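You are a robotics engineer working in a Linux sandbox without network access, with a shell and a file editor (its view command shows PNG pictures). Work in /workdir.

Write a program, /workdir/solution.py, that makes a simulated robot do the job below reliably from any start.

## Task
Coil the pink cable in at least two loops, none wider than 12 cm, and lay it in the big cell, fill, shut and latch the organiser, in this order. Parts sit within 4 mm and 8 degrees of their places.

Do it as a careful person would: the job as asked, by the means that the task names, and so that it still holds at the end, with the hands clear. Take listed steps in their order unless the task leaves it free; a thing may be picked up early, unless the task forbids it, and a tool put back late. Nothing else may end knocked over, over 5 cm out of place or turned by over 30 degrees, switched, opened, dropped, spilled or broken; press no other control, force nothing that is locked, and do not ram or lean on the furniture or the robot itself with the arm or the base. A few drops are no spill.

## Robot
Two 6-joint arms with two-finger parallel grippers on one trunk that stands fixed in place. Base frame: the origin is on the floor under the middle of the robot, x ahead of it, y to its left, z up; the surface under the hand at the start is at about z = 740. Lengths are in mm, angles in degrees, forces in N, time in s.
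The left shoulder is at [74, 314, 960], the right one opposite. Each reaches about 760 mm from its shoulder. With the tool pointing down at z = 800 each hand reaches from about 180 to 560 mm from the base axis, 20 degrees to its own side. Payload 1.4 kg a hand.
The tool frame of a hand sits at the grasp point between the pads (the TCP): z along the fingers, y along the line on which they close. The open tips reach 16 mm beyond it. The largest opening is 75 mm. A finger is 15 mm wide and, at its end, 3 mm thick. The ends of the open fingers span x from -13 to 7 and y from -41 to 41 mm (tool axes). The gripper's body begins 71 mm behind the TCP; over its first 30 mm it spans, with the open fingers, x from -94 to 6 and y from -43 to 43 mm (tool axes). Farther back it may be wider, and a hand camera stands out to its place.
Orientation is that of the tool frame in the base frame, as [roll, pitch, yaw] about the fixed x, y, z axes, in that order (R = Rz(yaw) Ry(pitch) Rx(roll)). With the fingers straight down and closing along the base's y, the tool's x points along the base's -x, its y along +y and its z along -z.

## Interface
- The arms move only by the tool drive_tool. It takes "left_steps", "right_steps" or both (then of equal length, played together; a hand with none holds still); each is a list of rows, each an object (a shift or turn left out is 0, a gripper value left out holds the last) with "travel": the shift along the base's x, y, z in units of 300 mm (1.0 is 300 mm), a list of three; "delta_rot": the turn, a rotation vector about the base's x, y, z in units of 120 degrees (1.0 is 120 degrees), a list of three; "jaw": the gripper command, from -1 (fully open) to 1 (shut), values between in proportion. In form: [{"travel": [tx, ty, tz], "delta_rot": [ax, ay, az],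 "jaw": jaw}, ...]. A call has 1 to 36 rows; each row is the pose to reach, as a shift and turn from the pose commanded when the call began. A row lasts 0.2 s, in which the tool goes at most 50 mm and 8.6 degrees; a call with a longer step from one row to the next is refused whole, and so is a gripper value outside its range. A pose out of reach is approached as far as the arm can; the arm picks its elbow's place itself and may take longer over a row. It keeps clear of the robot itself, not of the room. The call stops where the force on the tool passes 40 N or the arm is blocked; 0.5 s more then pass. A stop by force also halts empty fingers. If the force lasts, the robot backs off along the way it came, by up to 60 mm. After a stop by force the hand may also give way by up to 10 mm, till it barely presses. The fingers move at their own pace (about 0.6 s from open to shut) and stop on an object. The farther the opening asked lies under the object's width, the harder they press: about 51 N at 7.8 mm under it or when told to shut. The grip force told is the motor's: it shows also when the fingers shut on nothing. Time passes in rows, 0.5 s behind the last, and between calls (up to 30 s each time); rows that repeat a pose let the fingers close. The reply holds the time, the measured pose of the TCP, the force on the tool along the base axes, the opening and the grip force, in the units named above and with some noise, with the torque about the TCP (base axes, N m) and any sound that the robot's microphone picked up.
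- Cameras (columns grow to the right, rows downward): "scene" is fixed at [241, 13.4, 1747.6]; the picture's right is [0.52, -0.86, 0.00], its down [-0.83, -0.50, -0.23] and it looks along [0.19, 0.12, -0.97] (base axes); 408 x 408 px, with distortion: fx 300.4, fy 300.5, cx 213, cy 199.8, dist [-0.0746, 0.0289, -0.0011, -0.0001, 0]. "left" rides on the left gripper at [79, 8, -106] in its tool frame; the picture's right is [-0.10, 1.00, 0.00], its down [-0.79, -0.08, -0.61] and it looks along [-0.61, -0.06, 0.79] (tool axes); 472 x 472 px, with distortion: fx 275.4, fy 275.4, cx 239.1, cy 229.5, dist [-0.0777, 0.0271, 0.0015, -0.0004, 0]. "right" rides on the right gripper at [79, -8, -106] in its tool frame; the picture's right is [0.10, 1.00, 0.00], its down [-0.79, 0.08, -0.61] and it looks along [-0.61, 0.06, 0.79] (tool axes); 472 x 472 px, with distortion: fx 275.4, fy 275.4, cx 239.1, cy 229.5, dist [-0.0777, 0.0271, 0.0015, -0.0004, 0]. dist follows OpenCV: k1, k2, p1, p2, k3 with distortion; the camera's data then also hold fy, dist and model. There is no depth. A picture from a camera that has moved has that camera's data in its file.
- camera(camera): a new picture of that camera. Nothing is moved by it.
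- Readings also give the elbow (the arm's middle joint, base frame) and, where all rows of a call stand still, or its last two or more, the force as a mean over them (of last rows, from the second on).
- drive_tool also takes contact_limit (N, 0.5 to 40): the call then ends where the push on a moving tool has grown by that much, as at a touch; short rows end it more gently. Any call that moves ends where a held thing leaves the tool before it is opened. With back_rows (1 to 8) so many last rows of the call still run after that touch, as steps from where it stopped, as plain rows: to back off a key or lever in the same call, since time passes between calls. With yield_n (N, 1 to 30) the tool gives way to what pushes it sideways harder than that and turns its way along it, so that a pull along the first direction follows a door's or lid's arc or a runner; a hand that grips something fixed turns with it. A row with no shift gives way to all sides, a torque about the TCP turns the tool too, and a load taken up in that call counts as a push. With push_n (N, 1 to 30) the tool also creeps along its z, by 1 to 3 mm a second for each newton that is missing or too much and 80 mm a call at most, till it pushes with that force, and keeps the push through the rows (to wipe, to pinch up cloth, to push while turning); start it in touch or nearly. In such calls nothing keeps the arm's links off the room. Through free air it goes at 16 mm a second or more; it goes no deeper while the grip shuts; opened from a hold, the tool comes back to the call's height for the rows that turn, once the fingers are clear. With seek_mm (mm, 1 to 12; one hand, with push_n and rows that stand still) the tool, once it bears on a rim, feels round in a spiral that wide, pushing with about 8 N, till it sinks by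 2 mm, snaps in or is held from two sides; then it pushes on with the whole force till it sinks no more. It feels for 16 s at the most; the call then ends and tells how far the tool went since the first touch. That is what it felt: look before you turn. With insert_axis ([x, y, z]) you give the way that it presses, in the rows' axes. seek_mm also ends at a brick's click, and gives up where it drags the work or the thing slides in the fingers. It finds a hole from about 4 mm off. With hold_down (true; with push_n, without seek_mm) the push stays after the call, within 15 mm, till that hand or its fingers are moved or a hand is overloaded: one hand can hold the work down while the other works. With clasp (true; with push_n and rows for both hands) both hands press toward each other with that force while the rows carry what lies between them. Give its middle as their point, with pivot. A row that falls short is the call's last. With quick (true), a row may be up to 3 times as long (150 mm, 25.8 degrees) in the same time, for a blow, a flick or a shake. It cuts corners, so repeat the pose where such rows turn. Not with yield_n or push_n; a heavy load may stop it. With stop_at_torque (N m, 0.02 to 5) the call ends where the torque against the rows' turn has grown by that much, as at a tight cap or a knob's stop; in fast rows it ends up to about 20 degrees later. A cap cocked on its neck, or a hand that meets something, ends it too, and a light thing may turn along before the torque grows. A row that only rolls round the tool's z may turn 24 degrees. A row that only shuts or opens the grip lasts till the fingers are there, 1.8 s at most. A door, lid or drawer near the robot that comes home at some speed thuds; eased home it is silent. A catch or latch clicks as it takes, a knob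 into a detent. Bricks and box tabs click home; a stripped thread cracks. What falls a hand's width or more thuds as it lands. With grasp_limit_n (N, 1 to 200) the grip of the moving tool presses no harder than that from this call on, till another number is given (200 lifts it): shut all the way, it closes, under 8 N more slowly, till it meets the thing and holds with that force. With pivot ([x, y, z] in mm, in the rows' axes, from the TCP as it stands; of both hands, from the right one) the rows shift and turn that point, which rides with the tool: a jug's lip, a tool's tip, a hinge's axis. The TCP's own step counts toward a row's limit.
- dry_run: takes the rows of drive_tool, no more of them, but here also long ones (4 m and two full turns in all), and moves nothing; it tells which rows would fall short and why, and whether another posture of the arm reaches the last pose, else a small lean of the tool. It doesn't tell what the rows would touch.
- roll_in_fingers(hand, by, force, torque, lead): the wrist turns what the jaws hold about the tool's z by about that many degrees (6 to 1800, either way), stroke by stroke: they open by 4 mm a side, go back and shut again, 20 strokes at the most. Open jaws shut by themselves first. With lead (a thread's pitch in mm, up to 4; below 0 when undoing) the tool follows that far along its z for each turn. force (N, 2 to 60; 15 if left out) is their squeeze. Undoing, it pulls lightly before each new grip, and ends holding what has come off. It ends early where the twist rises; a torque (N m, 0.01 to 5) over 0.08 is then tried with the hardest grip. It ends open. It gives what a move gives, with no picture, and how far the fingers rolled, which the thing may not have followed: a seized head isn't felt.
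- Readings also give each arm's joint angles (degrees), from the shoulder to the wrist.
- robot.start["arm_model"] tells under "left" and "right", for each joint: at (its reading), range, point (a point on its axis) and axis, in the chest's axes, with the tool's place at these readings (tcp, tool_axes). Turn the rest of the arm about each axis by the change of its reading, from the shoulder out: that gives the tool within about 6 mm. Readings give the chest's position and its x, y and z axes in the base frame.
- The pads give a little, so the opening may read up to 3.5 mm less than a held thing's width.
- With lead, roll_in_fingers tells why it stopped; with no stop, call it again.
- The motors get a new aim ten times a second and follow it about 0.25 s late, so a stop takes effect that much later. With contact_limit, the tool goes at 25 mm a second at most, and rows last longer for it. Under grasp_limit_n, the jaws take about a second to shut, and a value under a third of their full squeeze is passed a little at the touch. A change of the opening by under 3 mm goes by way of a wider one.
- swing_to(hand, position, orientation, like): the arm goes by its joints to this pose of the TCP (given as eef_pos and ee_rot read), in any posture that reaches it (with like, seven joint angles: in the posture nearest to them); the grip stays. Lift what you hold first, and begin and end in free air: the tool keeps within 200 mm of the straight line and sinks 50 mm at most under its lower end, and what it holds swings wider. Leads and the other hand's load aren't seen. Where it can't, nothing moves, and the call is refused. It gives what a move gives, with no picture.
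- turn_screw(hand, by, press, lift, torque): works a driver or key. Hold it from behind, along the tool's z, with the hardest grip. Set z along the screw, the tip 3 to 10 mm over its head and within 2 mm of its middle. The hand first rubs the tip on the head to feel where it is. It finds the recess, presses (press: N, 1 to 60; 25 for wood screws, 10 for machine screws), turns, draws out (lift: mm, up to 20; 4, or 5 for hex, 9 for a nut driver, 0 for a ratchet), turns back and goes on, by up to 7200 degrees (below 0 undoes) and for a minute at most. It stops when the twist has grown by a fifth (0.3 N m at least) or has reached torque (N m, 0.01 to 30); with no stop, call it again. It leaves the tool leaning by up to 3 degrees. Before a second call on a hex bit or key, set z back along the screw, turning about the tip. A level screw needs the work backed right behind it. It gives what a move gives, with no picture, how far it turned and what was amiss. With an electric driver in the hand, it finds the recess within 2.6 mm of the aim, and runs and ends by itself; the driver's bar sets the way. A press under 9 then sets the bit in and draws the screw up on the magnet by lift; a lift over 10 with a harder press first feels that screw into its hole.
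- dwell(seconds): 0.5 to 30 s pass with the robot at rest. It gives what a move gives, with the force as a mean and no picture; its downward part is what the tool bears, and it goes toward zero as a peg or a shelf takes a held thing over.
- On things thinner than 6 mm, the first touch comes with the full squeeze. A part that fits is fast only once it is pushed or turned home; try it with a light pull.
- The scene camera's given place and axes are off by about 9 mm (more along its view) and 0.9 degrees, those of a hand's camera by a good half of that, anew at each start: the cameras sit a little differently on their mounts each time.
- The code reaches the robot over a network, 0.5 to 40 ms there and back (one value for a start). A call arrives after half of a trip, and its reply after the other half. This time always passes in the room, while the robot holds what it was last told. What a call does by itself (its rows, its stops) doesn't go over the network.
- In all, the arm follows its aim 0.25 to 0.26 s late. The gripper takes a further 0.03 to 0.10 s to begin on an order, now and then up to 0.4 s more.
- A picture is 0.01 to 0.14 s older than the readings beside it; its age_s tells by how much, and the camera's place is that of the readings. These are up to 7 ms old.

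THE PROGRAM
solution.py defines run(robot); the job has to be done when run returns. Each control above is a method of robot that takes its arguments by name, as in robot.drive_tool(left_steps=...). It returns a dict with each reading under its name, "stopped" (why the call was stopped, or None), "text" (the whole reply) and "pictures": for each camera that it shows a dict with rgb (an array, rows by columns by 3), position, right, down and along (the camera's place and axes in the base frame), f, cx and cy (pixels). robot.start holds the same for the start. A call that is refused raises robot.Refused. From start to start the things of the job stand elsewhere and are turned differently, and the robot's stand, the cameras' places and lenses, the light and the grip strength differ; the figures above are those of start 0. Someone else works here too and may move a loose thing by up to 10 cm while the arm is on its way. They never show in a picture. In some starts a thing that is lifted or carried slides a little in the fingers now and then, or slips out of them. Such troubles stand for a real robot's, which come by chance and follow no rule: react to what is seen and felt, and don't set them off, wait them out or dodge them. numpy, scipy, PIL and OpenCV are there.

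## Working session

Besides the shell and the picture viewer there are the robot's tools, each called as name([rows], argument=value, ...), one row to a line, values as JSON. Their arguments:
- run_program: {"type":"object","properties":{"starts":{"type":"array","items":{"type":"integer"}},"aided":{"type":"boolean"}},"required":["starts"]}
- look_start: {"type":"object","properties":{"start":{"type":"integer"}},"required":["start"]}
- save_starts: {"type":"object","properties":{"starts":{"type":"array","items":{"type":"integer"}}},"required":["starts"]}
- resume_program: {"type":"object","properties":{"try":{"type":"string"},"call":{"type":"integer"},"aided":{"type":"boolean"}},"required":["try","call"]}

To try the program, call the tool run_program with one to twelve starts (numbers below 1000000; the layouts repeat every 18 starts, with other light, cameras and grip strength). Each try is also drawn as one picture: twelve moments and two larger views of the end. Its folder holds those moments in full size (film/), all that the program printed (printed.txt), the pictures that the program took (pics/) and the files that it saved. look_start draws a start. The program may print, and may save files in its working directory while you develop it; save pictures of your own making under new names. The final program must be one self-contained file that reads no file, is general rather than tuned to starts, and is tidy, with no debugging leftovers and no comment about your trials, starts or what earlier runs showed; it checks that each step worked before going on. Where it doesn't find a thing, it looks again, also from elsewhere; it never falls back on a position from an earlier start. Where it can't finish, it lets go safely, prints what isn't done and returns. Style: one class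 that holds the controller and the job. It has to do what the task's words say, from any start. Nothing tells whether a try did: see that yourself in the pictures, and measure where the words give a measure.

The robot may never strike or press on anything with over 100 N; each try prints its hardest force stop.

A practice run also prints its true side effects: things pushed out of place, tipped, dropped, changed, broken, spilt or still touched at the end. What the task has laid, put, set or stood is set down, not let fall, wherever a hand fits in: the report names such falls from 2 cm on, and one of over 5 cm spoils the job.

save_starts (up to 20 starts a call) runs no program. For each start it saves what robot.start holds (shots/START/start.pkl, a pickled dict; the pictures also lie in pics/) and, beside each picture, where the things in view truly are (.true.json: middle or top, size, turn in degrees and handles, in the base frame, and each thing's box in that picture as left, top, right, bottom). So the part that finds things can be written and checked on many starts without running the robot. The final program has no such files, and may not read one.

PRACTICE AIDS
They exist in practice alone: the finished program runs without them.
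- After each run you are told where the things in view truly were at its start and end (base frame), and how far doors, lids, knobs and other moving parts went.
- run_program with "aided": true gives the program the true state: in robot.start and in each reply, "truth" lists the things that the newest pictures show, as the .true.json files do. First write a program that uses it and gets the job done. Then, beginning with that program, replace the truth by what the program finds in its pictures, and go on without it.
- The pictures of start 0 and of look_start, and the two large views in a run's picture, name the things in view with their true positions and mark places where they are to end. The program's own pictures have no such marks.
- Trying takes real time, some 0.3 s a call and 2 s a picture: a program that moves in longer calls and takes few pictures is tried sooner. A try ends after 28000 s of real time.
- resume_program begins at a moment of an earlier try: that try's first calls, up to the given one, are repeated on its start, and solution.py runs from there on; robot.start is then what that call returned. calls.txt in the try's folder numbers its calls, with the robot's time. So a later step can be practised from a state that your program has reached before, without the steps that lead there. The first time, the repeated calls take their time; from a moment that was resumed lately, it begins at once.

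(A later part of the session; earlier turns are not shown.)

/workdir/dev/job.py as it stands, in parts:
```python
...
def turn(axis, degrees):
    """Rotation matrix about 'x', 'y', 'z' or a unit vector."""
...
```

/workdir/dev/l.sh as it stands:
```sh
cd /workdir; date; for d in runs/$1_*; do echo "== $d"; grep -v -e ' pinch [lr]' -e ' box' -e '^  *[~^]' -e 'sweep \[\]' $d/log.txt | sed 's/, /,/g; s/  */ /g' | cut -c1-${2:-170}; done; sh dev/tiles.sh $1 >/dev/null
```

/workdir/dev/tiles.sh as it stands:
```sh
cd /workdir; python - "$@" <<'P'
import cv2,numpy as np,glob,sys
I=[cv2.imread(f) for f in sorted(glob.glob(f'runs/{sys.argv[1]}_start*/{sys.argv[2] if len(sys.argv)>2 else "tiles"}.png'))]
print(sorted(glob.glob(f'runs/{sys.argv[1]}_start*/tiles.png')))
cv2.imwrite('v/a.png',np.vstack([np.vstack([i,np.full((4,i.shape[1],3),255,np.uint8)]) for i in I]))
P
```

View /workdir/v/a.png

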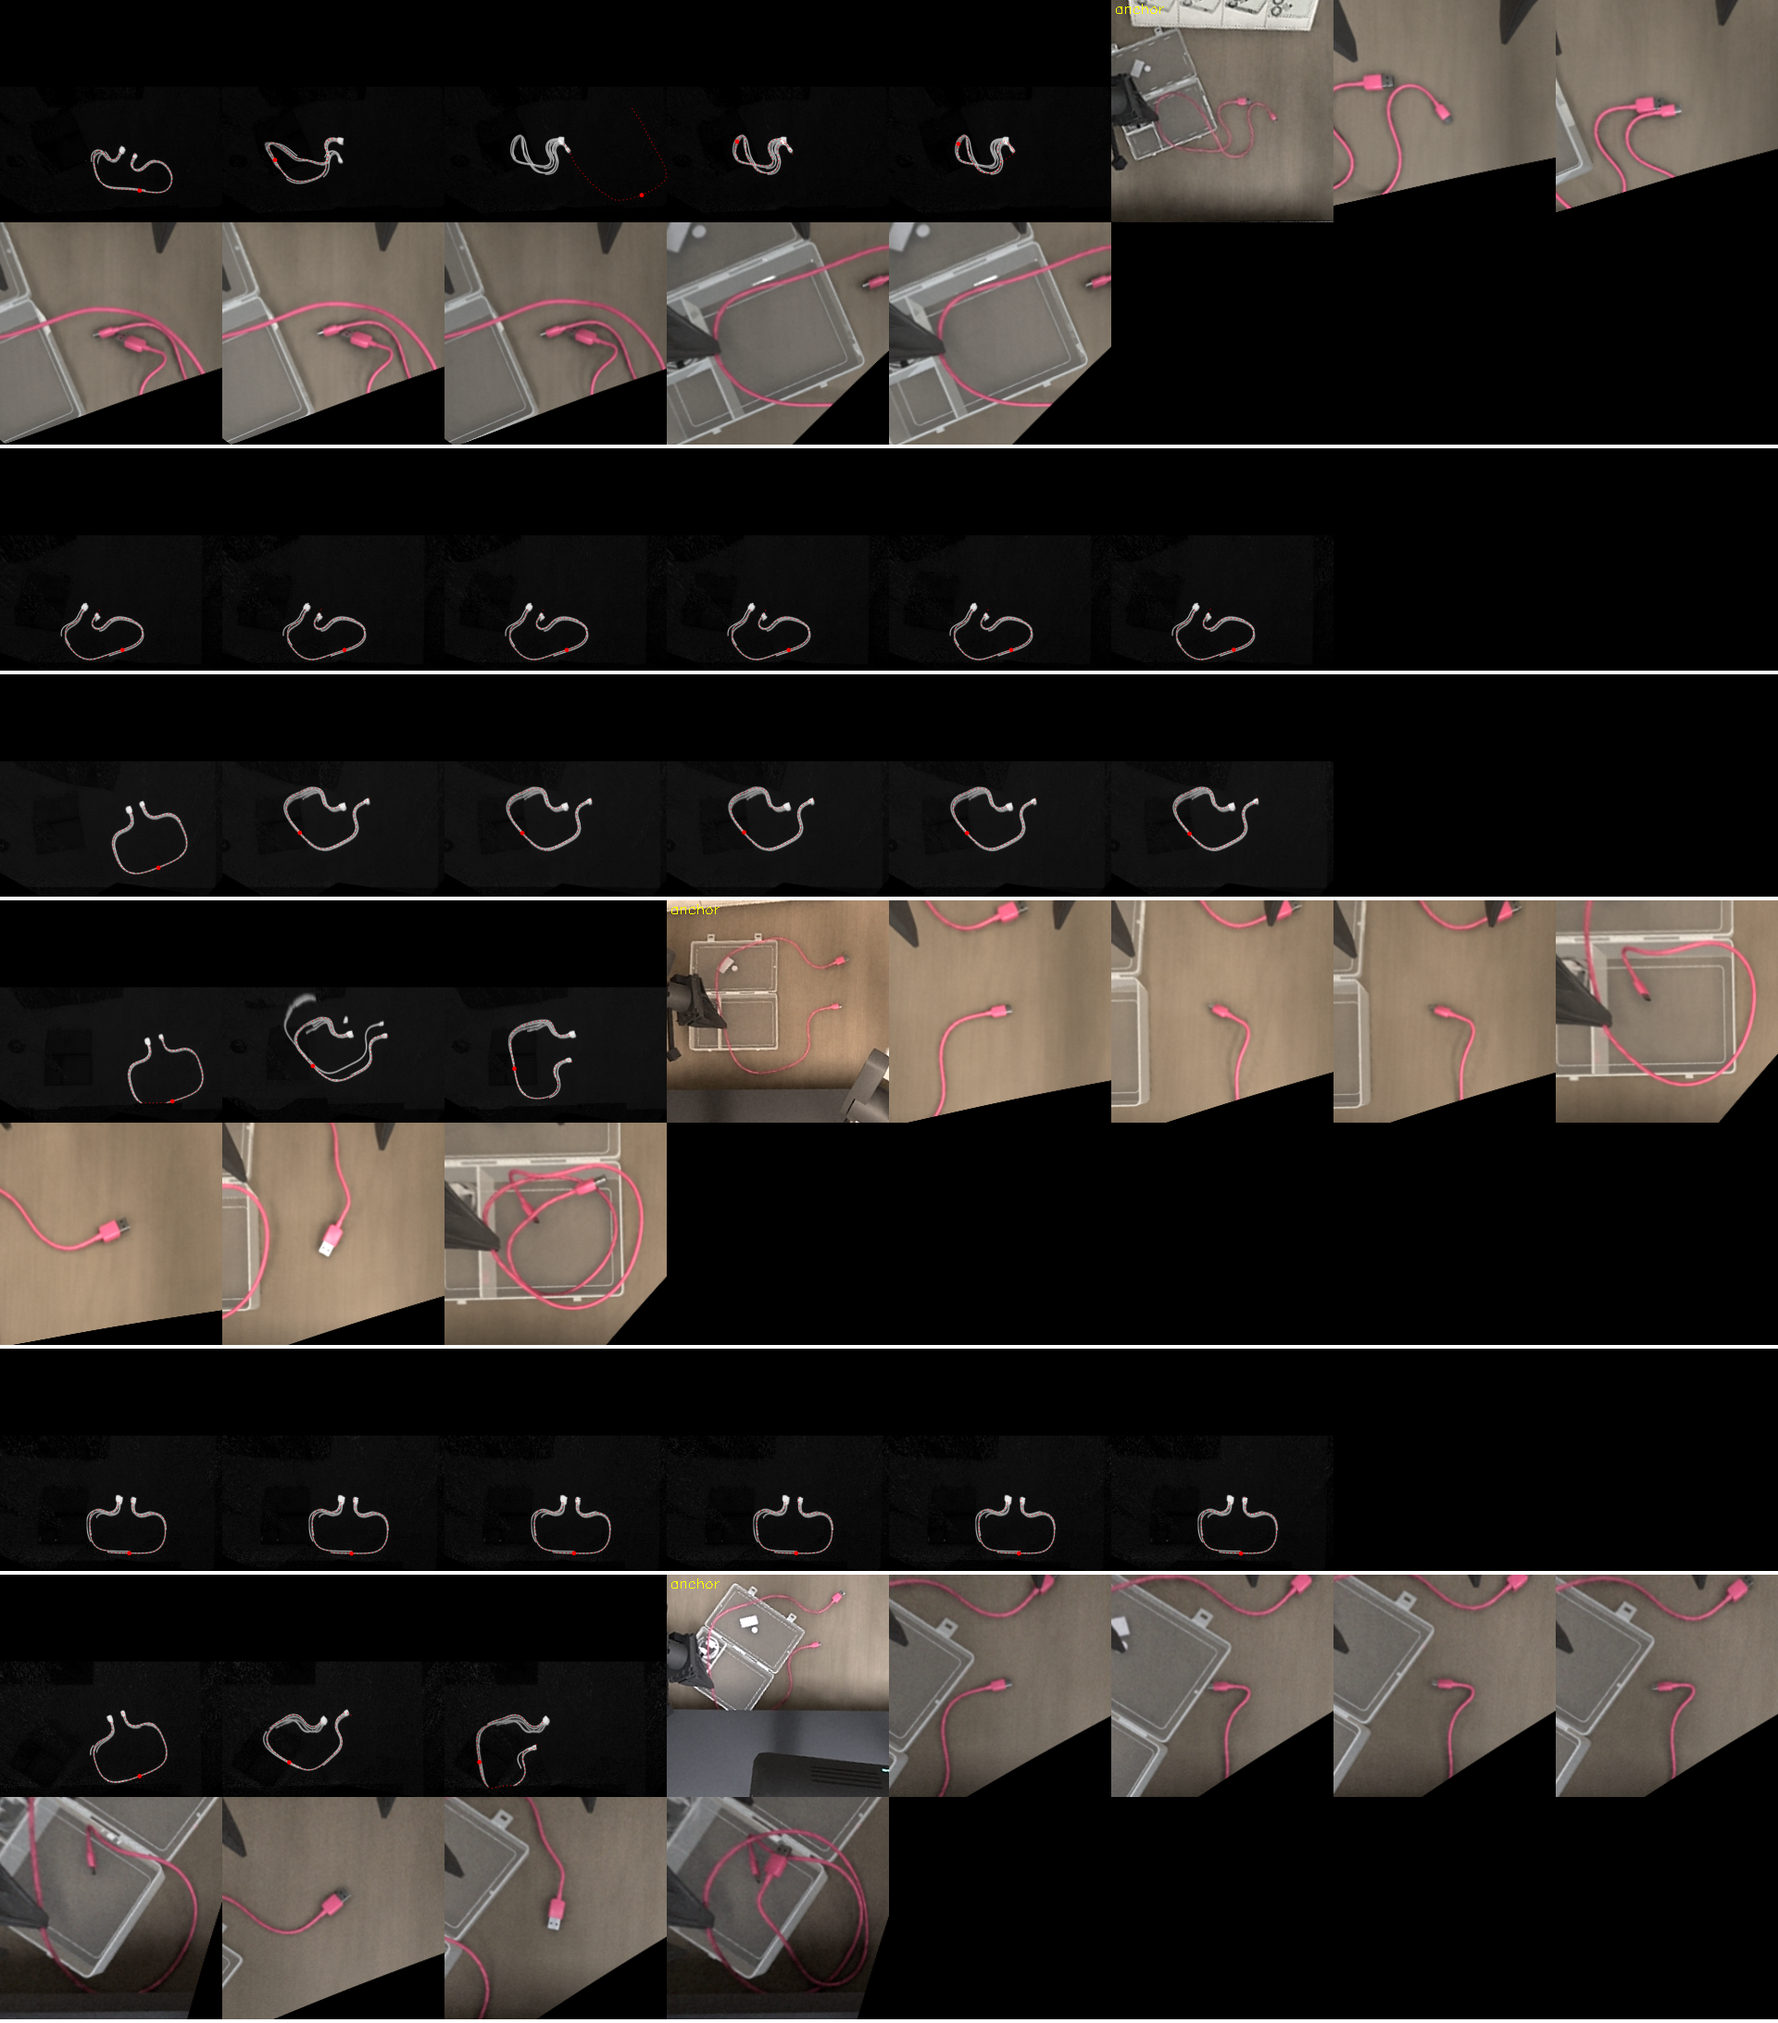

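```bash
cd /workdir
sleep 200; cat v/pB.txt | tail -12
```

```text
47 med 6.14 best 5.16 lim 0.00
48 med 5.48 best 3.41 lim 0.00
49 med 4.96 best 4.48 lim 0.00
5.3 t1.42 w130 | 11.2 t1.50 w119 | 4.5 t1.44 w133 | 6.0 t1.50 w114 | 3.4 t1.41 w123 | 4.1 t1.47 w132 | 3.2 t1.44 w122 | 5.4 t1.45 w120 | 3.8 t1.40 w127 | 6.1 t1.49 w118 | 4.7 t1.34 w133 | 6.2 t1.57 w101 | 4.5 t1.45 w129 | 2.2 t1.55 w108 | 17.1 t0.96 w168 | 7.1 t1.54 w112 | 3.8 t1.42 w120 | 4.7 t1.35 w117 | 3.8 t1.38 w125 | 12.8 t1.55 w114 | 5.4 t1.42 w133 | 4.6 t1.44 w127 | 4.2 t1.32 w130 | 3.7 t1.51 w122 | 3.5 t1.40 w124 | 3.8 t1.50 w115 | 4.6 t1.40 w130 | 4.0 t1.28 w123 | 4.4 t1.45 w136 | 4.8 t1.39 w128
[  54.   30.  -17. -157.]
[[  27.  -28.  273.  177.]
 [  81.  -72.  254.   88.]
 [ -18. -109.  180.   23.]
 [ -21. -119.  123.   92.]
 [  -5. -119.  170.   75.]
 [ -37. -120.  117.    8.]
 [   3.  -29.   16.    6.]]
```

View /workdir/v/pB.png

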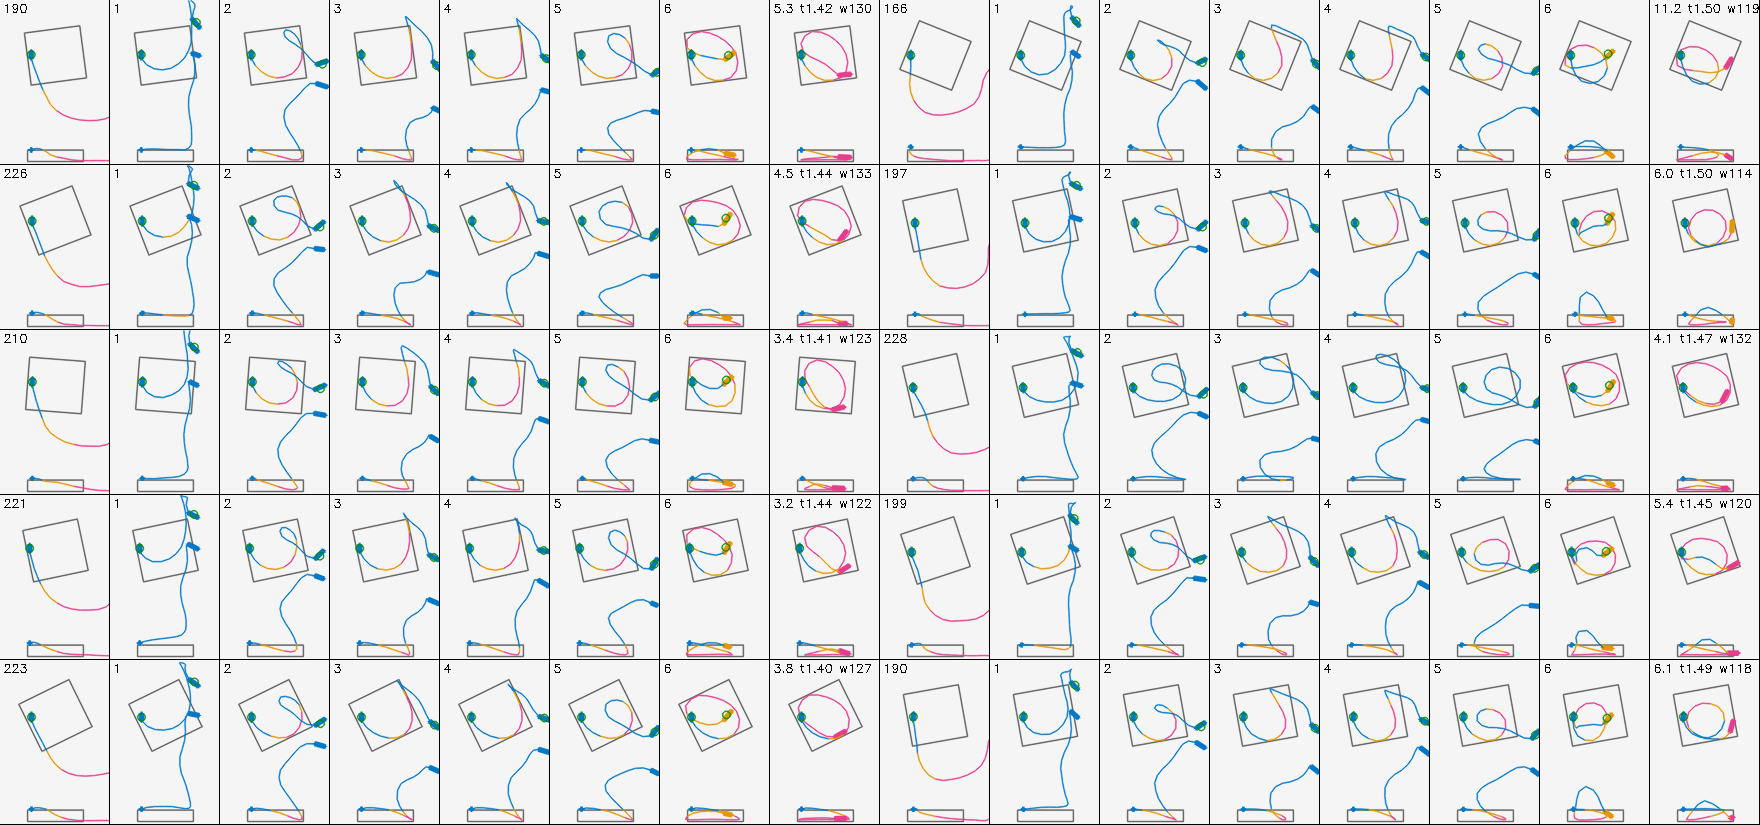

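```bash
cd /workdir; cat v/pA.txt | tail -20; ps aux | grep opt2 | head; wc -l dev/job.py
```

```text
0 med 10.40 best 4.39 lim 1.33
1 med 7.58 best 7.17 lim 0.99
2 med 10.58 best 8.05 lim 0.95
3 med 7.55 best 6.51 lim 0.51
4 med 8.60 best 4.13 lim 2.32
5 med 8.54 best 4.17 lim 3.25
6 med 7.27 best 3.86 lim 2.69
7 med 4.54 best 4.38 lim 1.70
agent    10459  0.0  0.0   4320  2676 ?        S    19:57   0:00 grep opt2
912 dev/job.py
```

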